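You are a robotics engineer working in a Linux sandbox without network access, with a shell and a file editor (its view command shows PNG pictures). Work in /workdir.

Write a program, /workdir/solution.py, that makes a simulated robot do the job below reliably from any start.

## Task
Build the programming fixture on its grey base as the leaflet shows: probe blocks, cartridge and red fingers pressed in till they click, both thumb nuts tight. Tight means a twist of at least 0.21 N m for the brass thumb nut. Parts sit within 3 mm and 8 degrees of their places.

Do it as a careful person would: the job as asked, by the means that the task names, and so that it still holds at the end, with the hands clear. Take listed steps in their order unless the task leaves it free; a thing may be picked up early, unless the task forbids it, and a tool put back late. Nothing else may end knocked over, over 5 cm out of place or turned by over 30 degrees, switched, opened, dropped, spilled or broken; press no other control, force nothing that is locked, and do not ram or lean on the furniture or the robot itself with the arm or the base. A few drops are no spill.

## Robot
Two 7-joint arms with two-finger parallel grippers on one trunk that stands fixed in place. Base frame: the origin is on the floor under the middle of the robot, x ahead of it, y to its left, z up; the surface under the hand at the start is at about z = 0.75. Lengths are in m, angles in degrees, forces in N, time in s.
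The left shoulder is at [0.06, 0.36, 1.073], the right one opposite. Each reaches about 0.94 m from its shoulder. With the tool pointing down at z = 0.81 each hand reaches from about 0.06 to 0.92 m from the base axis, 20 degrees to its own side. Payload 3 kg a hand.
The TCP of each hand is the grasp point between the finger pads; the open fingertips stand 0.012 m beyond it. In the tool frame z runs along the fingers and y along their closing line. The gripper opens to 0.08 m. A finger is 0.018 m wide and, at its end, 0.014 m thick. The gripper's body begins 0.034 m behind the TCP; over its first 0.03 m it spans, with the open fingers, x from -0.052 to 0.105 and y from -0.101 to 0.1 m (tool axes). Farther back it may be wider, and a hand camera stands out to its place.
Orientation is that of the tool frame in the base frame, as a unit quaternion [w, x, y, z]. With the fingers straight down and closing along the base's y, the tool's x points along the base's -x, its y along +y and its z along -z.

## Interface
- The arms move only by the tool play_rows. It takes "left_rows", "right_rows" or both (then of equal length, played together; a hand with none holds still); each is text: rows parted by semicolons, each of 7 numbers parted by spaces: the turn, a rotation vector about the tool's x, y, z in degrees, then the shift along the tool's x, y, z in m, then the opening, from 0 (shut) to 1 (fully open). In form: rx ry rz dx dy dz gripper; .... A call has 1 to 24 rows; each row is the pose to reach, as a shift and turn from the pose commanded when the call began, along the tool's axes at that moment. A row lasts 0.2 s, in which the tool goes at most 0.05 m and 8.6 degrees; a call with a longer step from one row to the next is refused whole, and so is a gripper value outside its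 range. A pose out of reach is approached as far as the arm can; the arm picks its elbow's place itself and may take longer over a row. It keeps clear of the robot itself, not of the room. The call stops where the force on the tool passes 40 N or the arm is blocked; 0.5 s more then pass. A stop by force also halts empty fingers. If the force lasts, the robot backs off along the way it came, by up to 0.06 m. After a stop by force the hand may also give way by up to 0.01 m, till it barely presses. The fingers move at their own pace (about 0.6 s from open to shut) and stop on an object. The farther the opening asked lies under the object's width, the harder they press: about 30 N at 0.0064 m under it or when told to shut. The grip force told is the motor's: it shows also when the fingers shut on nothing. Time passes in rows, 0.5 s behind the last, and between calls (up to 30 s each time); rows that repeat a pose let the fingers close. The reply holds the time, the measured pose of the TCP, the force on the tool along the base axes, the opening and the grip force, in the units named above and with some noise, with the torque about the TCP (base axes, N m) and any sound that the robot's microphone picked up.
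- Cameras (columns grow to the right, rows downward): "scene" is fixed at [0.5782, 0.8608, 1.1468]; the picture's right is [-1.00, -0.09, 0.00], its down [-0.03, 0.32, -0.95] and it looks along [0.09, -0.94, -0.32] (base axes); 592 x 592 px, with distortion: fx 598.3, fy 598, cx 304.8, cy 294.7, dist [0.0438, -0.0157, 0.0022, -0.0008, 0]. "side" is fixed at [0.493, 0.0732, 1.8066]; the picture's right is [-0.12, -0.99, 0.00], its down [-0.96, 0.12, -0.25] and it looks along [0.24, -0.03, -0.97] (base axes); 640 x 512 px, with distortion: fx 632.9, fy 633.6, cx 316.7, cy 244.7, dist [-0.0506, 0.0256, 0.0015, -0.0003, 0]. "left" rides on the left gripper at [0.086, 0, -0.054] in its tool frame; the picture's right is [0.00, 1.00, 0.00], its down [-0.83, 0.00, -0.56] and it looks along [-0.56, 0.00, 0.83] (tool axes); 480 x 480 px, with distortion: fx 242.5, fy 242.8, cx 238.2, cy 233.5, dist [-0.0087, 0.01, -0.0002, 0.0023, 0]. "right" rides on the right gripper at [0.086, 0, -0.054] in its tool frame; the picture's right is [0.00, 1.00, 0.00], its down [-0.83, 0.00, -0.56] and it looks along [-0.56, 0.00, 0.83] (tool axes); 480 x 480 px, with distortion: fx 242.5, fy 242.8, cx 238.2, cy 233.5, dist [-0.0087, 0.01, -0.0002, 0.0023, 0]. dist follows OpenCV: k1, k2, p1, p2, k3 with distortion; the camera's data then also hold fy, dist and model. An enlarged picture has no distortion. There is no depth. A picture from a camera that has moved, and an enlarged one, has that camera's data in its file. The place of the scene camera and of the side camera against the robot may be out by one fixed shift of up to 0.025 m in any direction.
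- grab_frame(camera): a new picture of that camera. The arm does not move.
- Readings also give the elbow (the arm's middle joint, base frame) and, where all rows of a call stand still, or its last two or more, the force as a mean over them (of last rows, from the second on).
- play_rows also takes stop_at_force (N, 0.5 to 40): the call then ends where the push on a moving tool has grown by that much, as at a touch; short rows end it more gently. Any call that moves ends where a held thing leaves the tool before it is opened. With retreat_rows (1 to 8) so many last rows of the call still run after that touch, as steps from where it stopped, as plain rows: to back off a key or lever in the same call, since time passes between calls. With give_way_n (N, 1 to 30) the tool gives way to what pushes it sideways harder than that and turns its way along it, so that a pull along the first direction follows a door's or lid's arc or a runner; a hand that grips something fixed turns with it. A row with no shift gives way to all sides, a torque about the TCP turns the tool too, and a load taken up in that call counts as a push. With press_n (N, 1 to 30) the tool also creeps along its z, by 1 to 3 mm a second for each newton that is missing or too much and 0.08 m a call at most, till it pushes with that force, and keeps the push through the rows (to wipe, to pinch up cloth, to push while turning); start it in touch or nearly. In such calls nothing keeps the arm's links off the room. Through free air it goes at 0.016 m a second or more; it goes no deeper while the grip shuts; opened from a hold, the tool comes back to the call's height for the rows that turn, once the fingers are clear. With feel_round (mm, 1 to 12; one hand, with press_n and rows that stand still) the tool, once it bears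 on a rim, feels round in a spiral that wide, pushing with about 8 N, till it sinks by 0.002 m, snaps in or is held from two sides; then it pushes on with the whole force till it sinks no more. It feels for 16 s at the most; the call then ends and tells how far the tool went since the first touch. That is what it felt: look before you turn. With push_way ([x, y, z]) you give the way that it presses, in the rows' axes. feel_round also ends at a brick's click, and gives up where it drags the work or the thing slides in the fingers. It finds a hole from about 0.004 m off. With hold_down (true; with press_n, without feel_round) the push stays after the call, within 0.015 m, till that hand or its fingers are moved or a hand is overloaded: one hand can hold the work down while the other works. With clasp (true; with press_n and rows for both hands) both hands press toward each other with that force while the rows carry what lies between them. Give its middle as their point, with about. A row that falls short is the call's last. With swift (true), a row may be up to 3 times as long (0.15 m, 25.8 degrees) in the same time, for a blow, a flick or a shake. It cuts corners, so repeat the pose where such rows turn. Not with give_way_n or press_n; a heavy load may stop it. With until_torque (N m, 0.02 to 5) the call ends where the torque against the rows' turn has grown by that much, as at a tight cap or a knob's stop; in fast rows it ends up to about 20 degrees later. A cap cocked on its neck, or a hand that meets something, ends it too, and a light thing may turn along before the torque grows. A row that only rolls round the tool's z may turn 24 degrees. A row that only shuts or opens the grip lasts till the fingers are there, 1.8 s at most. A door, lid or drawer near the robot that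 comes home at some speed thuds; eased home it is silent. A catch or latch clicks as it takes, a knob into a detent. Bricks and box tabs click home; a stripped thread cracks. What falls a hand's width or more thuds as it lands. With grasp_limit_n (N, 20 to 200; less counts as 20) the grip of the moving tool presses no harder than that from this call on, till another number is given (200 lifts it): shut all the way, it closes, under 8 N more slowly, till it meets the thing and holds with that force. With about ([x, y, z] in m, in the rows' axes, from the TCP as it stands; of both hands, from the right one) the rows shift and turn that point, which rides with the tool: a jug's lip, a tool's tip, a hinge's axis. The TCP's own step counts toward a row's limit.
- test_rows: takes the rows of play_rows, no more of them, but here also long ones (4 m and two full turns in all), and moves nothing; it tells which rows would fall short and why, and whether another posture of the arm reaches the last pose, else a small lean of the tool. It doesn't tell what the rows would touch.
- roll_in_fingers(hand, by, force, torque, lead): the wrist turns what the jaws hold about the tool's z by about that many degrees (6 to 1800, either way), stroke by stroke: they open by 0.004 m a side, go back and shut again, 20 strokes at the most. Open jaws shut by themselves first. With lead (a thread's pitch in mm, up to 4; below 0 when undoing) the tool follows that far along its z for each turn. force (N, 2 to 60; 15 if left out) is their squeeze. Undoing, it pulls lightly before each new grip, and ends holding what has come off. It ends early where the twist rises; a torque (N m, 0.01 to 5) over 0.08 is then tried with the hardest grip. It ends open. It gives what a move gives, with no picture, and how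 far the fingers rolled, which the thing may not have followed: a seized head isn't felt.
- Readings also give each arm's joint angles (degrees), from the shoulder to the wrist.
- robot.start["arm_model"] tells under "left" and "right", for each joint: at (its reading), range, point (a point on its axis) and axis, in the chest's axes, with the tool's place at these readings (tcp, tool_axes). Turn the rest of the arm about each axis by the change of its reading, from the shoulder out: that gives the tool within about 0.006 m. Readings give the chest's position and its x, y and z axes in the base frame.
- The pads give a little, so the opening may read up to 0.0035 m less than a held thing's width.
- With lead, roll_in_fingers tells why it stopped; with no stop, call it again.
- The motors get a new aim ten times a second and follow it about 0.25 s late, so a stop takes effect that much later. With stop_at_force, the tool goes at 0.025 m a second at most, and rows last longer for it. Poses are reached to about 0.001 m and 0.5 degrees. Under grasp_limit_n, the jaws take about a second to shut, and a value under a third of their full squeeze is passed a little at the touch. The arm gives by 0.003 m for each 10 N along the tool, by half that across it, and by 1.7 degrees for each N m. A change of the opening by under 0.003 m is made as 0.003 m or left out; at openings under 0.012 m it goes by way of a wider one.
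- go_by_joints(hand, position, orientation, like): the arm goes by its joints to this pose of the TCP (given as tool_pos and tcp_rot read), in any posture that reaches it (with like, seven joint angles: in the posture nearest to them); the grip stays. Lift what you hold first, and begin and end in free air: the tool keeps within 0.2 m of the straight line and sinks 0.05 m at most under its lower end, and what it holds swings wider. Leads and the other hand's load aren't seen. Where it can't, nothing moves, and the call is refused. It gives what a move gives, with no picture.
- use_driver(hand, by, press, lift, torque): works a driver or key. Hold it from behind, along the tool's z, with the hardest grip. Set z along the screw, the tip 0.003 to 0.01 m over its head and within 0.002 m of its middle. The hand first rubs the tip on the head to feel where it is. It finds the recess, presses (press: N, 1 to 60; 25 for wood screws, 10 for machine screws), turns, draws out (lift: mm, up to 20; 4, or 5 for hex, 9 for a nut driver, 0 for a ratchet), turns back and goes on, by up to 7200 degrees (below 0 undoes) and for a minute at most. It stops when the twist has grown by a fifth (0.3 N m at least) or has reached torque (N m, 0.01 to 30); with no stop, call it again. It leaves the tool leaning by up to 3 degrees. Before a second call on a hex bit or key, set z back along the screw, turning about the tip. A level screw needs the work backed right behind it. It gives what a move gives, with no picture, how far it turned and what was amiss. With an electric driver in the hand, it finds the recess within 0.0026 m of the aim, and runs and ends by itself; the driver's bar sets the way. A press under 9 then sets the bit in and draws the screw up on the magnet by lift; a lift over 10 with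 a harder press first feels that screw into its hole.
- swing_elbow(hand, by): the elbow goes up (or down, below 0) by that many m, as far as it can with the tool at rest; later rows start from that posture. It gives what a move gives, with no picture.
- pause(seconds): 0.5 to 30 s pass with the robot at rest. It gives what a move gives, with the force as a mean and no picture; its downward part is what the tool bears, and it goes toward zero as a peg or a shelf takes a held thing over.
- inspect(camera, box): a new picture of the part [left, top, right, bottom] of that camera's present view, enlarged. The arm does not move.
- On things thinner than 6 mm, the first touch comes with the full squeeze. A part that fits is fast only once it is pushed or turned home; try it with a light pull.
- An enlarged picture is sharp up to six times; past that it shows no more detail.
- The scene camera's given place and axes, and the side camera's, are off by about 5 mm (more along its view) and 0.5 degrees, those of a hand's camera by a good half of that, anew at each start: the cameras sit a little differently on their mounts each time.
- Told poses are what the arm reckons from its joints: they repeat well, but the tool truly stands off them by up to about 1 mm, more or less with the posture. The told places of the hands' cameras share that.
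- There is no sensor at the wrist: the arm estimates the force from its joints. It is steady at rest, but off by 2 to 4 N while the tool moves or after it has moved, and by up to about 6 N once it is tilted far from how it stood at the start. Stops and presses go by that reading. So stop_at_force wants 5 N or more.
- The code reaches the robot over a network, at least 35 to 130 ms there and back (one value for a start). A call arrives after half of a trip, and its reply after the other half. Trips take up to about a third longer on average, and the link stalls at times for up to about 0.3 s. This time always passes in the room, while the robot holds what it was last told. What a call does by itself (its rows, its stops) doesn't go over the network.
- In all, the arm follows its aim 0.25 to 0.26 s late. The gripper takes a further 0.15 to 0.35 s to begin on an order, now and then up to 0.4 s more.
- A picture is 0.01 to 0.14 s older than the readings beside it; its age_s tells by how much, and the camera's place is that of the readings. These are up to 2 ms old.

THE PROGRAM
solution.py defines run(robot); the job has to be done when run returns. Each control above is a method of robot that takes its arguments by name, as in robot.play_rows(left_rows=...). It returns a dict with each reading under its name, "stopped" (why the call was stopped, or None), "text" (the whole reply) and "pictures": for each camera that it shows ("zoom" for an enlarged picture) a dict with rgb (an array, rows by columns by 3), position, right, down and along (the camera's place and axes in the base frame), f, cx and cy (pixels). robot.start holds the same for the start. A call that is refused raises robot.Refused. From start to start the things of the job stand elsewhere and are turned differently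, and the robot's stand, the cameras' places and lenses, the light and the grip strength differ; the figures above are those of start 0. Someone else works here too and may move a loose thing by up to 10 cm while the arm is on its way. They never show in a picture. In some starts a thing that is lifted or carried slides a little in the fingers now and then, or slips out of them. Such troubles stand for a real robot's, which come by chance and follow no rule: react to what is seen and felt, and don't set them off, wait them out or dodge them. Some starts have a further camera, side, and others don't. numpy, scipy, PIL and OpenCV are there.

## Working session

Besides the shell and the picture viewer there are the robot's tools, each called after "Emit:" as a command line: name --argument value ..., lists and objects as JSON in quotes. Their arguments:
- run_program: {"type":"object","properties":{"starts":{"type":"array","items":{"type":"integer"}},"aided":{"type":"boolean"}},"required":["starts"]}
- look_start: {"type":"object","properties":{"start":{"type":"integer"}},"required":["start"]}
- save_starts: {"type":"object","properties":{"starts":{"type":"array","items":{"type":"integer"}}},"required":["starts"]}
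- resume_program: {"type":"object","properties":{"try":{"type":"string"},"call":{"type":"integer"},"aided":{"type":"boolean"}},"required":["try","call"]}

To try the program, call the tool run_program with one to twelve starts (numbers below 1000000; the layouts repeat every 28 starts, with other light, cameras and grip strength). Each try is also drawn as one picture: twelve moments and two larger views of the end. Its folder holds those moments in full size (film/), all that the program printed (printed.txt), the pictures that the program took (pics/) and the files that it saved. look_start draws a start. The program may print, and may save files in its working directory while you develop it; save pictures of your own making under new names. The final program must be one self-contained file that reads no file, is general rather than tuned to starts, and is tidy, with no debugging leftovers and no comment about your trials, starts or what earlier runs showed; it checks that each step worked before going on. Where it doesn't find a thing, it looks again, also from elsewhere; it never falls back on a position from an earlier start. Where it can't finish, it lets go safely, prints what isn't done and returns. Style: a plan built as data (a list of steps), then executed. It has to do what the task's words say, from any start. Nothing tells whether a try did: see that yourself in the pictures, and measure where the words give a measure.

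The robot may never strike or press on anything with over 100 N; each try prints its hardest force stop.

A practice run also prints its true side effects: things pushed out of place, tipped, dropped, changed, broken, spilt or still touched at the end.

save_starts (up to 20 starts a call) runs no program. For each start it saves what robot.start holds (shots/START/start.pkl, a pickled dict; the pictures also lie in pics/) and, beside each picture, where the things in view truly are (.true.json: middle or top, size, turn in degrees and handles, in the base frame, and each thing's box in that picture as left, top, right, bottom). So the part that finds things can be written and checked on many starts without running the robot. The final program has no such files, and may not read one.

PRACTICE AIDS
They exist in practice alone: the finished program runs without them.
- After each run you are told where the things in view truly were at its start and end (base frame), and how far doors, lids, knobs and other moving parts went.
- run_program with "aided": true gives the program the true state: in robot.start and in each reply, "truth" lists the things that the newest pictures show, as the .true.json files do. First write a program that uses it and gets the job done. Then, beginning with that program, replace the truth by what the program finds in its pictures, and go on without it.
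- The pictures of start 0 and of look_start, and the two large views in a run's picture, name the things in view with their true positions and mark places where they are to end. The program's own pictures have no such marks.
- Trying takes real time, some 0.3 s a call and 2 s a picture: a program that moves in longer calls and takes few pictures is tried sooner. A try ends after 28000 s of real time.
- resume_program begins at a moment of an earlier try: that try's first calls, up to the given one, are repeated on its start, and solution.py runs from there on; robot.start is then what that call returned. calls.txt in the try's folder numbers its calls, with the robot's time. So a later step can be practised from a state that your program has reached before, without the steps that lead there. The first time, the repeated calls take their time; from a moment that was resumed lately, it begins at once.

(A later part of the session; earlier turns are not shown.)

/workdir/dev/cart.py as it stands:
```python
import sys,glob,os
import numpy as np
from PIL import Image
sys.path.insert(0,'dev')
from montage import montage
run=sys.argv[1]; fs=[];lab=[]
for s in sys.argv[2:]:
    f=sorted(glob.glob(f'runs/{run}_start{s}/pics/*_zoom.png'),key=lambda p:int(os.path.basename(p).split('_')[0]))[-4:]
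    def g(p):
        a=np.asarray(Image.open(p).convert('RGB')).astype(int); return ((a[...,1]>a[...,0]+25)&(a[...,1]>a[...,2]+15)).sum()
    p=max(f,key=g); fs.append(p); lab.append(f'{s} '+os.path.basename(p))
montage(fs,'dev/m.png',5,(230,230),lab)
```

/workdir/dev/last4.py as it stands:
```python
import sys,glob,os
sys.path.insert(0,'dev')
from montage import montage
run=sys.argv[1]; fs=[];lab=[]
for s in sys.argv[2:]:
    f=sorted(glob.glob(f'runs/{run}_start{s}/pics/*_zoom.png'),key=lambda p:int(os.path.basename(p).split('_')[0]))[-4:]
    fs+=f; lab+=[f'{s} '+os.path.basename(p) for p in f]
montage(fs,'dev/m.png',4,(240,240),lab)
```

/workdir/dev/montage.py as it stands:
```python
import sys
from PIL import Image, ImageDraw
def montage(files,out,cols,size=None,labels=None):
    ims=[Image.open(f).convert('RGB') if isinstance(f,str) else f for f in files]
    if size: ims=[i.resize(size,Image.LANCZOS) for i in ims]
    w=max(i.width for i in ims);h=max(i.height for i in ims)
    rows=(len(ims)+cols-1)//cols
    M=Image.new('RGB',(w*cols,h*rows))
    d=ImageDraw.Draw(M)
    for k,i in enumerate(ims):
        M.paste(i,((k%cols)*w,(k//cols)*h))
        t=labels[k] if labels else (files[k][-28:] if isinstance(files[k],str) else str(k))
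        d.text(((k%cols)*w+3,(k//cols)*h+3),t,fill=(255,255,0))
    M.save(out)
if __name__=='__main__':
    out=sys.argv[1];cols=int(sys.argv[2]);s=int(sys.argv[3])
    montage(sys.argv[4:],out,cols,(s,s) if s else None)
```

Emit:
run_program --starts '[134,135,136,137,138,139,140,141,142,143,144,145]' --aided false

```text
start 134: the program ran to its end; ended at 1493 s after 1216 calls; force stops 0; side effects: none; picture: runs/057_start134/film.png
truly, at the start (base frame, m): cream nest plate middle [0.593, 0.334, 0.769], turned -91.0 degrees; orange pressure bar middle [0.698, 0.331, 0.77], turned -91.0 degrees; short white sleeve middle [0.79, 0.407, 0.761], turned -91.0 degrees; long black sleeve middle [0.789, 0.355, 0.766], turned -91.0 degrees; short white sleeve middle [0.788, 0.303, 0.761], turned -91.0 degrees; long black sleeve middle [0.787, 0.251, 0.766], turned -91.0 degrees; steel locating pin middle [0.852, -0.153, 0.782], turned -89.0 degrees; steel locating pin middle [0.853, -0.193, 0.782], turned -89.0 degrees; steel locating pin middle [0.854, -0.233, 0.782], turned -89.0 degrees; steel locating pin middle [0.855, -0.273, 0.782], turned -89.0 degrees; brown probe block middle [0.762, -0.158, 0.762], turned -70.0 degrees; red pressure finger middle [0.856, -0.313, 0.773], turned -89.0 degrees; brass thumb nut middle [0.657, -0.129, 0.757], turned -84.0 degrees; brown probe block middle [0.758, -0.213, 0.762], turned -93.0 degrees; red pressure finger middle [0.857, -0.353, 0.773], turned -89.0 degrees; brass thumb nut middle [0.657, -0.265, 0.757], turned -77.0 degrees
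truly, at the end (base frame, m): cream nest plate middle [0.77, 0.04, 0.797], turned -90.0 degrees; orange pressure bar middle [0.77, 0.04, 0.828], turned -90.0 degrees; short white sleeve middle [0.77, 0.122, 0.787], turned -112.0 degrees; long black sleeve middle [0.77, 0.122, 0.812], turned -107.0 degrees; short white sleeve middle [0.77, -0.042, 0.787], turned -97.0 degrees; long black sleeve middle [0.77, -0.042, 0.812], turned -76.0 degrees; steel locating pin middle [0.75, 0.017, 0.802], turned -110.0 degrees; steel locating pin middle [0.79, -0.001, 0.802], turned -140.0 degrees; steel locating pin middle [0.79, 0.063, 0.802], turned -77.0 degrees; steel locating pin middle [0.75, 0.081, 0.802], turned -91.0 degrees; brown probe block middle [0.77, 0.008, 0.792], turned 90.0 degrees; red pressure finger middle [0.77, 0.072, 0.825], turned -97.0 degrees; brass thumb nut middle [0.77, 0.122, 0.839], turned -73.0 degrees; brown probe block middle [0.77, 0.072, 0.792], turned -90.0 degrees; red pressure finger middle [0.77, 0.008, 0.825], turned -67.0 degrees; brass thumb nut middle [0.77, -0.042, 0.839], turned -66.0 degrees
the black sleeve slipped out of the fingers
the left arm stopped: stopped in row 4 (left hand): the held thing left the tool; the commanded pose is now the measured one
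the thumb nut is no longer where it was

start 135: the program ran to its end; ended at 1361 s after 1098 calls; force stops 0; side effects: none; picture: runs/057_start135/film.png
truly, at the start (base frame, m): cream nest plate middle [0.665, 0.364, 0.769], turned -116.0 degrees; orange pressure bar middle [0.759, 0.318, 0.77], turned -116.0 degrees; short white sleeve middle [0.874, 0.35, 0.761], turned -116.0 degrees; long black sleeve middle [0.852, 0.303, 0.766], turned -116.0 degrees; short white sleeve middle [0.829, 0.256, 0.761], turned -116.0 degrees; long black sleeve middle [0.807, 0.209, 0.766], turned -116.0 degrees; steel locating pin middle [0.81, -0.161, 0.782], turned -76.0 degrees; steel locating pin middle [0.819, -0.2, 0.782], turned -76.0 degrees; steel locating pin middle [0.828, -0.239, 0.782], turned -76.0 degrees; steel locating pin middle [0.838, -0.278, 0.782], turned -76.0 degrees; brown probe block middle [0.726, -0.123, 0.762], turned -71.0 degrees; red pressure finger middle [0.847, -0.316, 0.773], turned -76.0 degrees; brass thumb nut middle [0.656, -0.14, 0.757], turned -75.0 degrees; brown probe block middle [0.706, -0.25, 0.762], turned -72.0 degrees; red pressure finger middle [0.856, -0.355, 0.773], turned -76.0 degrees; brass thumb nut middle [0.584, -0.272, 0.757], turned -72.0 degrees
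truly, at the end (base frame, m): cream nest plate middle [0.77, 0.039, 0.797], turned 90.0 degrees; orange pressure bar middle [0.771, 0.039, 0.828], turned 90.0 degrees; short white sleeve middle [0.769, -0.042, 0.787], turned -141.0 degrees; long black sleeve middle [0.77, -0.043, 0.812], turned -148.0 degrees; short white sleeve middle [0.77, 0.122, 0.787], turned -124.0 degrees; long black sleeve middle [0.77, 0.122, 0.812], turned -134.0 degrees; steel locating pin middle [0.79, 0.062, 0.802], turned -50.0 degrees; steel locating pin middle [0.75, 0.08, 0.802], turned -57.0 degrees; steel locating pin middle [0.75, 0.016, 0.802], turned -99.0 degrees; steel locating pin middle [0.79, -0.002, 0.802], turned -120.0 degrees; brown probe block middle [0.77, 0.072, 0.792], turned -90.0 degrees; red pressure finger middle [0.771, 0.007, 0.825], turned -33.0 degrees; brass thumb nut middle [0.77, 0.122, 0.839], turned -62.0 degrees; brown probe block middle [0.77, 0.008, 0.792], turned 90.0 degrees; red pressure finger middle [0.771, 0.071, 0.825], turned -47.0 degrees; brass thumb nut middle [0.77, -0.042, 0.839], turned -69.0 degrees
the probe block is no longer where it was

start 136: the program ran to its end; ended at 1349 s after 1084 calls; force stops 0; side effects: none; picture: runs/057_start136/film.png
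truly, at the start (base frame, m): cream nest plate middle [0.642, 0.369, 0.769], turned -99.0 degrees; orange pressure bar middle [0.746, 0.353, 0.77], turned -99.0 degrees; short white sleeve middle [0.847, 0.416, 0.761], turned -99.0 degrees; long black sleeve middle [0.839, 0.365, 0.766], turned -99.0 degrees; short white sleeve middle [0.831, 0.313, 0.761], turned -99.0 degrees; long black sleeve middle [0.823, 0.262, 0.766], turned -99.0 degrees; steel locating pin middle [0.823, -0.178, 0.782], turned -89.0 degrees; steel locating pin middle [0.824, -0.218, 0.782], turned -89.0 degrees; steel locating pin middle [0.825, -0.258, 0.782], turned -89.0 degrees; steel locating pin middle [0.826, -0.298, 0.782], turned -89.0 degrees; brown probe block middle [0.66, -0.166, 0.762], turned -74.0 degrees; red pressure finger middle [0.827, -0.338, 0.773], turned -89.0 degrees; brass thumb nut middle [0.636, -0.107, 0.757], turned -117.0 degrees; brown probe block middle [0.745, -0.219, 0.762], turned -120.0 degrees; red pressure finger middle [0.828, -0.378, 0.773], turned -89.0 degrees; brass thumb nut middle [0.619, -0.226, 0.757], turned -102.0 degrees
truly, at the end (base frame, m): cream nest plate middle [0.77, 0.039, 0.797], turned 90.0 degrees; orange pressure bar middle [0.77, 0.04, 0.828], turned 90.0 degrees; short white sleeve middle [0.77, -0.042, 0.787], turned -118.0 degrees; long black sleeve middle [0.77, -0.042, 0.812], turned -120.0 degrees; short white sleeve middle [0.77, 0.121, 0.787], turned -114.0 degrees; long black sleeve middle [0.77, 0.122, 0.812], turned -107.0 degrees; steel locating pin middle [0.791, -0.002, 0.802], turned -70.0 degrees; steel locating pin middle [0.75, 0.016, 0.802], turned -115.0 degrees; steel locating pin middle [0.75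, 0.08, 0.802], turned -101.0 degrees; steel locating pin middle [0.79, 0.062, 0.802], turned -63.0 degrees; brown probe block middle [0.77, 0.072, 0.792], turned -90.0 degrees; red pressure finger middle [0.771, 0.072, 0.825], turned -41.0 degrees; brass thumb nut middle [0.77, 0.122, 0.839], turned -97.0 degrees; brown probe block middle [0.77, 0.008, 0.792], turned -90.0 degrees; red pressure finger middle [0.77, 0.008, 0.825], turned -23.0 degrees; brass thumb nut middle [0.77, -0.042, 0.839], turned -90.0 degrees

start 137: the program ran to its end; ended at 1369 s after 1105 calls; force stops 0; side effects: none; picture: runs/057_start137/film.png
truly, at the start (base frame, m): cream nest plate middle [0.655, 0.367, 0.769], turned -79.0 degrees; orange pressure bar middle [0.758, 0.387, 0.77], turned -79.0 degrees; short white sleeve middle [0.831, 0.481, 0.761], turned -79.0 degrees; long black sleeve middle [0.842, 0.43, 0.766], turned -79.0 degrees; short white sleeve middle [0.852, 0.379, 0.761], turned -79.0 degrees; long black sleeve middle [0.862, 0.328, 0.766], turned -79.0 degrees; steel locating pin middle [0.829, -0.162, 0.782], turned -99.0 degrees; steel locating pin middle [0.822, -0.202, 0.782], turned -99.0 degrees; steel locating pin middle [0.816, -0.241, 0.782], turned -99.0 degrees; steel locating pin middle [0.809, -0.281, 0.782], turned -99.0 degrees; brown probe block middle [0.706, -0.159, 0.762], turned -64.0 degrees; red pressure finger middle [0.803, -0.32, 0.773], turned -99.0 degrees; brass thumb nut middle [0.616, -0.15, 0.757], turned -111.0 degrees; brown probe block middle [0.626, -0.219, 0.762], turned -68.0 degrees; red pressure finger middle [0.796, -0.36, 0.773], turned -99.0 degrees; brass thumb nut middle [0.666,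 -0.285, 0.757], turned -73.0 degrees
truly, at the end (base frame, m): cream nest plate middle [0.769, 0.04, 0.797], turned -90.0 degrees; orange pressure bar middle [0.77, 0.04, 0.828], turned -90.0 degrees; short white sleeve middle [0.77, 0.122, 0.787], turned -111.0 degrees; long black sleeve middle [0.77, 0.121, 0.812], turned -113.0 degrees; short white sleeve middle [0.77, -0.042, 0.787], turned -53.0 degrees; long black sleeve middle [0.77, -0.042, 0.812], turned -139.0 degrees; steel locating pin middle [0.75, 0.081, 0.802], turned -94.0 degrees; steel locating pin middle [0.749, 0.017, 0.802], turned -117.0 degrees; brown probe block middle [0.77, 0.008, 0.792], turned 90.0 degrees; red pressure finger middle [0.77, 0.072, 0.825], turned -118.0 degrees; brass thumb nut middle [0.77, 0.122, 0.839], turned -97.0 degrees; brown probe block middle [0.77, 0.072, 0.792], turned -90.0 degrees; red pressure finger middle [0.77, 0.008, 0.825], turned -88.0 degrees; brass thumb nut middle [0.77, -0.042, 0.839], turned -72.0 degrees; green firmware cartridge middle [0.818, 0.04, 0.795], turned -90.0 degrees; blue plate rest middle [0.741, 0.384, 0.758], turned -79.0 degrees
the white sleeve slipped out of the fingers
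the left arm stopped: stopped in row 3 (left hand): the held thing left the tool; the commanded pose is now the measured one

start 138: the program ran to its end; ended at 1430 s after 1170 calls; force stops 0; side effects: none; picture: runs/057_start138/film.png
truly, at the start (base frame, m): cream nest plate middle [0.64, 0.386, 0.769], turned -92.0 degrees; orange pressure bar middle [0.745, 0.381, 0.77], turned -92.0 degrees; short white sleeve middle [0.838, 0.456, 0.761], turned -92.0 degrees; long black sleeve middle [0.836, 0.404, 0.766], turned -92.0 degrees; short white sleeve middle [0.834, 0.352, 0.761], turned -92.0 degrees; long black sleeve middle [0.832, 0.3, 0.766], turned -92.0 degrees; steel locating pin middle [0.85, -0.114, 0.782], turned -100.0 degrees; steel locating pin middle [0.843, -0.153, 0.782], turned -100.0 degrees; steel locating pin middle [0.836, -0.192, 0.782], turned -100.0 degrees; steel locating pin middle [0.829, -0.232, 0.782], turned -100.0 degrees; brown probe block middle [0.711, -0.189, 0.762], turned -85.0 degrees; red pressure finger middle [0.822, -0.271, 0.773], turned -100.0 degrees; brass thumb nut middle [0.608, -0.074, 0.757], turned -56.0 degrees; brown probe block middle [0.688, -0.271, 0.762], turned -130.0 degrees; red pressure finger middle [0.815, -0.311, 0.773], turned -100.0 degrees; brass thumb nut middle [0.618, -0.193, 0.757], turned -110.0 degrees
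truly, at the end (base frame, m): cream nest plate middle [0.77, 0.039, 0.797], turned 90.0 degrees; orange pressure bar middle [0.77, 0.04, 0.828], turned 90.0 degrees; short white sleeve middle [0.769, -0.042, 0.787], turned -130.0 degrees; long black sleeve middle [0.769, -0.042, 0.812], turned -129.0 degrees; short white sleeve middle [0.77, 0.122, 0.787], turned -112.0 degrees; long black sleeve middle [0.77, 0.123, 0.812], turned -104.0 degrees; steel locating pin middle [0.791, 0.063, 0.802], turned -78.0 degrees; steel locating pin middle [0.75, 0.08, 0.802], turned -110.0 degrees; steel locating pin middle [0.75, 0.016, 0.802], turned -119.0 degrees; steel locating pin middle [0.79, -0.002, 0.802], turned -149.0 degrees; brown probe block middle [0.77, 0.072, 0.792], turned -90.0 degrees; red pressure finger middle [0.77, 0.008, 0.825], turned -113.0 degrees; brass thumb nut middle [0.77, 0.122, 0.839], turned -39.0 degrees; brown probe block middle [0.77, 0.008, 0.792], turned -90.0 degrees; red pressure finger middle [0.77, 0.072, 0.825], turned -62.0 degrees; brass thumb nut middle [0.77, -0.042, 0.839], turned -118.0 degrees
the cartridge is no longer where it was

start 139: the program ran to its end; ended at 1581 s after 1275 calls; force stops 0; side effects: none; picture: runs/057_start139/film.png
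truly, at the start (base frame, m): cream nest plate middle [0.666, 0.348, 0.769], turned -65.0 degrees; orange pressure bar middle [0.761, 0.392, 0.77], turned -65.0 degrees; short white sleeve middle [0.811, 0.5, 0.761], turned -65.0 degrees; long black sleeve middle [0.833, 0.453, 0.766], turned -65.0 degrees; short white sleeve middle [0.854, 0.406, 0.761], turned -65.0 degrees; long black sleeve middle [0.876, 0.359, 0.766], turned -65.0 degrees; steel locating pin middle [0.839, -0.124, 0.782], turned -83.0 degrees; steel locating pin middle [0.843, -0.164, 0.782], turned -83.0 degrees; steel locating pin middle [0.848, -0.203, 0.782], turned -83.0 degrees; steel locating pin middle [0.853, -0.243, 0.782], turned -83.0 degrees; brown probe block middle [0.726, -0.112, 0.762], turned -86.0 degrees; red pressure finger middle [0.858, -0.283, 0.773], turned -83.0 degrees; brass thumb nut middle [0.678, -0.11, 0.757], turned -51.0 degrees; brown probe block middle [0.708, -0.202, 0.762], turned -64.0 degrees; red pressure finger middle [0.862, -0.322, 0.773], turned -83.0 degrees; brass thumb nut middle [0.603, -0.173, 0.757], turned -78.0 degrees
truly, at the end (base frame, m): cream nest plate middle [0.77, 0.04, 0.797], turned -90.0 degrees; orange pressure bar middle [0.77, 0.04, 0.828], turned -90.0 degrees; short white sleeve middle [0.77, -0.042, 0.787], turned -99.0 degrees; long black sleeve middle [0.77, 0.122, 0.812], turned -96.0 degrees; short white sleeve middle [0.77, 0.122, 0.787], turned -83.0 degrees; long black sleeve middle [0.77, -0.042, 0.812], turned -96.0 degrees; steel locating pin middle [0.75, 0.017, 0.802], turned -104.0 degrees; steel locating pin middle [0.75, 0.081, 0.802], turned -90.0 degrees; steel locating pin middle [0.79, 0.063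, 0.802], turned -68.0 degrees; steel locating pin middle [0.79, -0.001, 0.802], turned -130.0 degrees; brown probe block middle [0.77, 0.008, 0.792], turned 90.0 degrees; red pressure finger middle [0.77, 0.072, 0.825], turned -58.0 degrees; brass thumb nut middle [0.77, -0.042, 0.839], turned -57.0 degrees; brown probe block middle [0.77, 0.072, 0.792], turned -90.0 degrees; red pressure finger middle [0.77, 0.008, 0.825], turned -74.0 degrees; brass thumb nut middle [0.77, 0.122, 0.839], turned -56.0 degrees
the probe block is no longer where it was
the white sleeve is no longer where it was

start 140: the program ran to its end; ended at 1351 s after 1070 calls; force stops 0; side effects: none; picture: runs/057_start140/film.png
truly, at the start (base frame, m): cream nest plate middle [0.658, 0.295, 0.769], turned -85.0 degrees; orange pressure bar middle [0.763, 0.304, 0.77], turned -85.0 degrees; short white sleeve middle [0.846, 0.39, 0.761], turned -85.0 degrees; long black sleeve middle [0.85, 0.338, 0.766], turned -85.0 degrees; short white sleeve middle [0.855, 0.286, 0.761], turned -85.0 degrees; long black sleeve middle [0.859, 0.234, 0.766], turned -85.0 degrees; steel locating pin middle [0.838, -0.173, 0.782], turned -100.0 degrees; steel locating pin middle [0.831, -0.213, 0.782], turned -100.0 degrees; steel locating pin middle [0.824, -0.252, 0.782], turned -100.0 degrees; steel locating pin middle [0.818, -0.292, 0.782], turned -100.0 degrees; brown probe block middle [0.708, -0.126, 0.762], turned -48.0 degrees; red pressure finger middle [0.811, -0.331, 0.773], turned -100.0 degrees; brass thumb nut middle [0.675, -0.188, 0.757], turned -70.0 degrees; brown probe block middle [0.62, -0.127, 0.762], turned -121.0 degrees; red pressure finger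 middle [0.804, -0.371, 0.773], turned -100.0 degrees; brass thumb nut middle [0.617, -0.253, 0.757], turned -76.0 degrees
truly, at the end (base frame, m): cream nest plate middle [0.77, 0.04, 0.797], turned -90.0 degrees; orange pressure bar middle [0.771, 0.04, 0.828], turned -90.0 degrees; short white sleeve middle [0.77, 0.122, 0.787], turned -112.0 degrees; long black sleeve middle [0.77, 0.122, 0.812], turned -101.0 degrees; short white sleeve middle [0.77, -0.042, 0.787], turned -112.0 degrees; long black sleeve middle [0.77, -0.042, 0.812], turned -83.0 degrees; steel locating pin middle [0.75, 0.081, 0.802], turned -110.0 degrees; steel locating pin middle [0.79, 0.063, 0.802], turned -90.0 degrees; steel locating pin middle [0.79, -0.001, 0.802], turned -157.0 degrees; steel locating pin middle [0.75, 0.018, 0.802], turned -98.0 degrees; brown probe block middle [0.77, 0.008, 0.792], turned -91.0 degrees; red pressure finger middle [0.771, 0.072, 0.825], turned -106.0 degrees; brass thumb nut middle [0.77, -0.042, 0.839], turned -66.0 degrees; brown probe block middle [0.77, 0.072, 0.792], turned -90.0 degrees; red pressure finger middle [0.771, 0.008, 0.825], turned -76.0 degrees; brass thumb nut middle [0.77, 0.122, 0.839], turned -58.0 degrees
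the thumb nut is no longer where it was

start 141: the program ran to its end; ended at 1366 s after 1101 calls; force stops 0; side effects: none; picture: runs/057_start141/film.png
truly, at the start (base frame, m): cream nest plate middle [0.645, 0.384, 0.769], turned -98.0 degrees; orange pressure bar middle [0.749, 0.369, 0.77], turned -98.0 degrees; short white sleeve middle [0.849, 0.434, 0.761], turned -98.0 degrees; long black sleeve middle [0.841, 0.382, 0.766], turned -98.0 degrees; short white sleeve middle [0.834, 0.331, 0.761], turned -98.0 degrees; long black sleeve middle [0.827, 0.279, 0.766], turned -98.0 degrees; steel locating pin middle [0.876, -0.206, 0.782], turned -104.0 degrees; steel locating pin middle [0.866, -0.245, 0.782], turned -104.0 degrees; steel locating pin middle [0.856, -0.284, 0.782], turned -104.0 degrees; steel locating pin middle [0.846, -0.323, 0.782], turned -104.0 degrees; brown probe block middle [0.719, -0.175, 0.762], turned -61.0 degrees; red pressure finger middle [0.837, -0.362, 0.773], turned -104.0 degrees; brass thumb nut middle [0.643, -0.109, 0.757], turned -117.0 degrees; brown probe block middle [0.746, -0.286, 0.762], turned -97.0 degrees; red pressure finger middle [0.827, -0.401, 0.773], turned -104.0 degrees; brass thumb nut middle [0.641, -0.172, 0.757], turned -118.0 degrees
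truly, at the end (base frame, m): cream nest plate middle [0.77, 0.04, 0.797], turned 90.0 degrees; orange pressure bar middle [0.77, 0.04, 0.828], turned 90.0 degrees; short white sleeve middle [0.77, -0.042, 0.787], turned -125.0 degrees; long black sleeve middle [0.77, -0.042, 0.812], turned -132.0 degrees; short white sleeve middle [0.77, 0.122, 0.787], turned -112.0 degrees; long black sleeve middle [0.77, 0.122, 0.812], turned -102.0 degrees; steel locating pin middle [0.79, -0.001, 0.802], turned -149.0 degrees; steel locating pin middle [0.75, 0.081, 0.802], turned -90.0 degrees; steel locating pin middle [0.79, 0.063, 0.802], turned -84.0 degrees; steel locating pin middle [0.75, 0.016, 0.802], turned -111.0 degrees; brown probe block middle [0.77, 0.008, 0.792], turned 90.0 degrees; red pressure finger middle [0.77, 0.072, 0.825], turned -75.0 degrees; brass thumb nut middle [0.77, 0.122, 0.839], turned -98.0 degrees; brown probe block middle [0.77, 0.072, 0.792], turned -90.0 degrees; red pressure finger middle [0.77, 0.008, 0.825], turned -117.0 degrees; brass thumb nut middle [0.77, -0.042, 0.839], turned -117.0 degrees

start 142: the program ran to its end; ended at 1339 s after 1047 calls; force stops 0; side effects: none; picture: runs/057_start142/film.png
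truly, at the start (base frame, m): cream nest plate middle [0.627, 0.378, 0.769], turned -97.0 degrees; orange pressure bar middle [0.731, 0.365, 0.77], turned -97.0 degrees; short white sleeve middle [0.83, 0.432, 0.761], turned -97.0 degrees; long black sleeve middle [0.824, 0.38, 0.766], turned -97.0 degrees; short white sleeve middle [0.818, 0.329, 0.761], turned -97.0 degrees; long black sleeve middle [0.811, 0.277, 0.766], turned -97.0 degrees; steel locating pin middle [0.803, -0.187, 0.782], turned -73.0 degrees; steel locating pin middle [0.815, -0.225, 0.782], turned -73.0 degrees; steel locating pin middle [0.826, -0.264, 0.782], turned -73.0 degrees; steel locating pin middle [0.838, -0.302, 0.782], turned -73.0 degrees; brown probe block middle [0.657, -0.114, 0.762], turned -48.0 degrees; red pressure finger middle [0.849, -0.34, 0.773], turned -73.0 degrees; brass thumb nut middle [0.578, -0.13, 0.757], turned -56.0 degrees; brown probe block middle [0.719, -0.214, 0.762], turned -100.0 degrees; red pressure finger middle [0.86, -0.379, 0.773], turned -73.0 degrees; brass thumb nut middle [0.569, -0.186, 0.757], turned -117.0 degrees
truly, at the end (base frame, m): cream nest plate middle [0.769, 0.04, 0.797], turned 90.0 degrees; orange pressure bar middle [0.77, 0.04, 0.828], turned 90.0 degrees; short white sleeve middle [0.77, -0.042, 0.787], turned -136.0 degrees; long black sleeve middle [0.77, 0.122, 0.812], turned -122.0 degrees; short white sleeve middle [0.77, 0.122, 0.787], turned -111.0 degrees; long black sleeve middle [0.77, -0.042, 0.812], turned -106.0 degrees; steel locating pin middle [0.75, 0.081, 0.802], turned -80.0 degrees; steel locating pin middle [0.75, 0.017, 0.802], turned -81.0 degrees; steel locating pin middle [0.789, -0.001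, 0.802], turned -124.0 degrees; steel locating pin middle [0.789, 0.063, 0.802], turned -68.0 degrees; brown probe block middle [0.77, 0.072, 0.792], turned -90.0 degrees; red pressure finger middle [0.77, 0.008, 0.825], turned -19.0 degrees; brass thumb nut middle [0.77, 0.122, 0.839], turned -44.0 degrees; brown probe block middle [0.77, 0.008, 0.792], turned -90.0 degrees; red pressure finger middle [0.77, 0.072, 0.825], turned -55.0 degrees; brass thumb nut middle [0.77, -0.042, 0.839], turned -125.0 degrees

start 143: the program ran to its end; ended at 1443 s after 1155 calls; force stops 0; side effects: none; picture: runs/057_start143/film.png
truly, at the start (base frame, m): cream nest plate middle [0.672, 0.28, 0.769], turned -76.0 degrees; orange pressure bar middle [0.774, 0.305, 0.77], turned -76.0 degrees; short white sleeve middle [0.843, 0.402, 0.761], turned -76.0 degrees; long black sleeve middle [0.855, 0.352, 0.766], turned -76.0 degrees; short white sleeve middle [0.867, 0.301, 0.761], turned -76.0 degrees; long black sleeve middle [0.88, 0.251, 0.766], turned -76.0 degrees; steel locating pin middle [0.819, -0.147, 0.782], turned -74.0 degrees; steel locating pin middle [0.83, -0.186, 0.782], turned -74.0 degrees; steel locating pin middle [0.841, -0.224, 0.782], turned -74.0 degrees; steel locating pin middle [0.852, -0.263, 0.782], turned -74.0 degrees; brown probe block middle [0.72, -0.171, 0.762], turned -68.0 degrees; red pressure finger middle [0.863, -0.301, 0.773], turned -74.0 degrees; brass thumb nut middle [0.627, -0.212, 0.757], turned -114.0 degrees; brown probe block middle [0.717, -0.267, 0.762], turned -86.0 degrees; red pressure finger middle [0.873, -0.34, 0.773], turned -74.0 degrees; brass thumb nut middle [0.611, -0.268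, 0.757], turned -72.0 degrees
truly, at the end (base frame, m): cream nest plate middle [0.77, 0.039, 0.797], turned -90.0 degrees; orange pressure bar middle [0.77, 0.04, 0.828], turned -90.0 degrees; short white sleeve middle [0.77, 0.122, 0.787], turned -81.0 degrees; long black sleeve middle [0.77, 0.122, 0.812], turned -91.0 degrees; short white sleeve middle [0.77, -0.042, 0.787], turned -113.0 degrees; long black sleeve middle [0.769, -0.042, 0.812], turned -85.0 degrees; steel locating pin middle [0.75, 0.016, 0.802], turned -110.0 degrees; steel locating pin middle [0.75, 0.08, 0.802], turned -80.0 degrees; steel locating pin middle [0.79, 0.063, 0.802], turned -57.0 degrees; steel locating pin middle [0.79, -0.002, 0.802], turned -128.0 degrees; brown probe block middle [0.77, 0.008, 0.792], turned 90.0 degrees; red pressure finger middle [0.77, 0.008, 0.825], turned -55.0 degrees; brass thumb nut middle [0.77, -0.042, 0.839], turned -115.0 degrees; brown probe block middle [0.77, 0.072, 0.792], turned -90.0 degrees; red pressure finger middle [0.77, 0.072, 0.825], turned -13.0 degrees; brass thumb nut middle [0.77, 0.122, 0.839], turned -35.0 degrees
the thumb nut slipped out of the fingers
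the right arm stopped: stopped in row 6 (right hand): the held thing left the tool; the commanded pose is now the measured one

start 144: the program ran to its end; ended at 1356 s after 1115 calls; force stops 0; side effects: none; picture: runs/057_start144/film.png
truly, at the start (base frame, m): cream nest plate middle [0.648, 0.328, 0.769], turned -103.0 degrees; orange pressure bar middle [0.751, 0.305, 0.77], turned -103.0 degrees; short white sleeve middle [0.855, 0.362, 0.761], turned -103.0 degrees; long black sleeve middle [0.844, 0.311, 0.766], turned -103.0 degrees; short white sleeve middle [0.833, 0.261, 0.761], turned -103.0 degrees; long black sleeve middle [0.822, 0.21, 0.766], turned -103.0 degrees; steel locating pin middle [0.866, -0.187, 0.782], turned -98.0 degrees; steel locating pin middle [0.861, -0.226, 0.782], turned -98.0 degrees; steel locating pin middle [0.856, -0.266, 0.782], turned -98.0 degrees; steel locating pin middle [0.85, -0.306, 0.782], turned -98.0 degrees; brown probe block middle [0.635, -0.079, 0.762], turned -51.0 degrees; red pressure finger middle [0.845, -0.345, 0.773], turned -98.0 degrees; brass thumb nut middle [0.563, -0.066, 0.757], turned -70.0 degrees; brown probe block middle [0.766, -0.235, 0.762], turned -130.0 degrees; red pressure finger middle [0.84, -0.385, 0.773], turned -98.0 degrees; brass thumb nut middle [0.658, -0.145, 0.757], turned -119.0 degrees
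truly, at the end (base frame, m): cream nest plate middle [0.77, 0.04, 0.797], turned 90.0 degrees; orange pressure bar middle [0.769, 0.039, 0.828], turned 90.0 degrees; short white sleeve middle [0.77, -0.042, 0.787], turned -138.0 degrees; long black sleeve middle [0.77, -0.042, 0.812], turned -134.0 degrees; short white sleeve middle [0.77, 0.123, 0.787], turned -122.0 degrees; long black sleeve middle [0.77, 0.122, 0.812], turned -143.0 degrees; steel locating pin middle [0.79, -0.001, 0.802], turned -147.0 degrees; steel locating pin middle [0.751, 0.081, 0.802], turned -105.0 degrees; steel locating pin middle [0.75, 0.017, 0.802], turned -116.0 degrees; steel locating pin middle [0.79, 0.063, 0.802], turned -86.0 degrees; brown probe block middle [0.77, 0.072, 0.792], turned -90.0 degrees; red pressure finger middle [0.769, 0.007, 0.825], turned -113.0 degrees; brass thumb nut middle [0.77, 0.122, 0.839], turned -61.0 degrees; brown probe block middle [0.77, 0.008, 0.792], turned -90.0 degrees; red pressure finger middle [0.769, 0.071, 0.825], turned -73.0 degrees; brass thumb nut middle [0.77, -0.042, 0.839], turned -124.0 degrees
the cartridge slipped out of the fingers
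the right arm stopped: stopped in row 9 (right hand): the held thing left the tool; the commanded pose is now the measured one

start 145: the program ran to its end; ended at 1452 s after 1075 calls; force stops 0; side effects: none; picture: runs/057_start145/film.png
truly, at the start (base frame, m): cream nest plate middle [0.636, 0.364, 0.769], turned -100.0 degrees; orange pressure bar middle [0.739, 0.347, 0.77], turned -100.0 degrees; short white sleeve middle [0.841, 0.408, 0.761], turned -100.0 degrees; long black sleeve middle [0.832, 0.357, 0.766], turned -100.0 degrees; short white sleeve middle [0.824, 0.306, 0.761], turned -100.0 degrees; long black sleeve middle [0.815, 0.254, 0.766], turned -100.0 degrees; steel locating pin middle [0.873, -0.185, 0.782], turned -102.0 degrees; steel locating pin middle [0.865, -0.224, 0.782], turned -102.0 degrees; steel locating pin middle [0.856, -0.263, 0.782], turned -102.0 degrees; steel locating pin middle [0.848, -0.302, 0.782], turned -102.0 degrees; brown probe block middle [0.733, -0.144, 0.762], turned -85.0 degrees; red pressure finger middle [0.84, -0.341, 0.773], turned -102.0 degrees; brass thumb nut middle [0.552, -0.173, 0.757], turned -91.0 degrees; brown probe block middle [0.641, -0.196, 0.762], turned -101.0 degrees; red pressure finger middle [0.831, -0.38, 0.773], turned -102.0 degrees; brass thumb nut middle [0.672, -0.252, 0.757], turned -112.0 degrees
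truly, at the end (base frame, m): cream nest plate middle [0.77, 0.039, 0.797], turned 90.0 degrees; orange pressure bar middle [0.77, 0.04, 0.828], turned 90.0 degrees; short white sleeve middle [0.77, 0.122, 0.787], turned -134.0 degrees; long black sleeve middle [0.769, -0.042, 0.812], turned -135.0 degrees; short white sleeve middle [0.77, -0.042, 0.787], turned -121.0 degrees; long black sleeve middle [0.77, 0.121, 0.812], turned -121.0 degrees; steel locating pin middle [0.75, 0.08, 0.802], turned -107.0 degrees; steel locating pin middle [0.75, 0.016, 0.802], turned -120.0 degrees; steel locating pin middle [0.79, 0.062, 0.802], turned -82.0 degrees; brown probe block middle [0.77, 0.008, 0.792], turned -90.0 degrees; red pressure finger middle [0.77, 0.008, 0.825], turned -111.0 degrees; brass thumb nut middle [0.77, 0.122, 0.839], turned -69.0 degrees; brown probe block middle [0.77, 0.072, 0.792], turned -90.0 degrees; red pressure finger middle [0.77, 0.072, 0.825], turned -64.0 degrees; brass thumb nut middle [0.77, -0.042, 0.839], turned -109.0 degrees; green firmware cartridge middle [0.818, 0.04, 0.795], turned -90.0 degrees
```

```bash
cd /workdir; python3 dev/last4.py 057 137 145 && cp dev/m.png dev/m_pins.png && python3 dev/cart.py 057 134 135 136 138 139 140 141 142 143 144 && cmp solution.py runs/057_start145/solution.py && echo same; cat runs/057_start1*/printed.txt | grep -c "not done"
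```

```text
same
0
```

View /workdir/dev/m_pins.png

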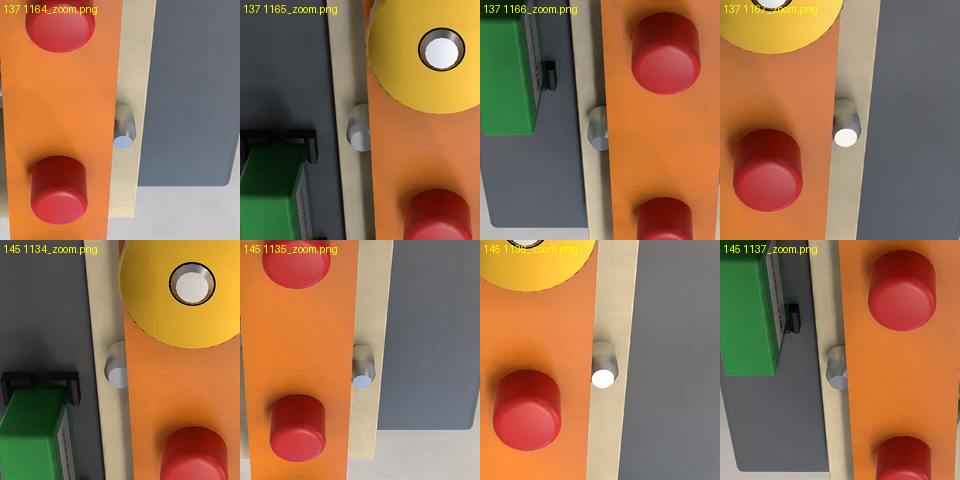

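View /workdir/dev/m.png

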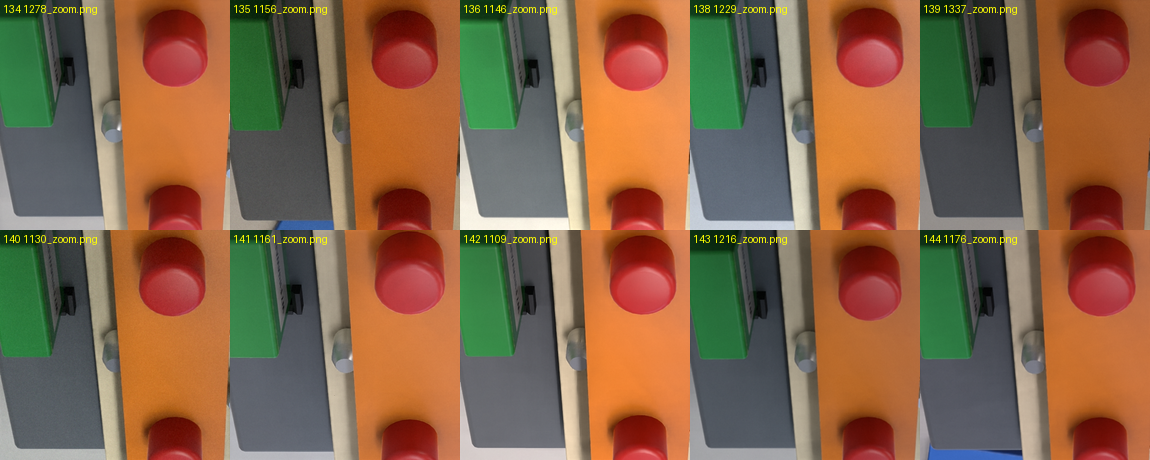

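```bash
cd /workdir && cmp solution.py dev/solution_057.py && echo same && python3 -m py_compile solution.py && echo compiles && wc -l solution.py && grep -nE "open\(|pickle|truth|\.true|imwrite|imread|np\.load|np\.save|DEBUG|start [0-9]+" solution.py | head -20; ls -d */ | head -80
```

```text
same
compiles
1691 solution.py
__pycache__/
dev/
pics/
runs/
shots/
src/
start0/
```

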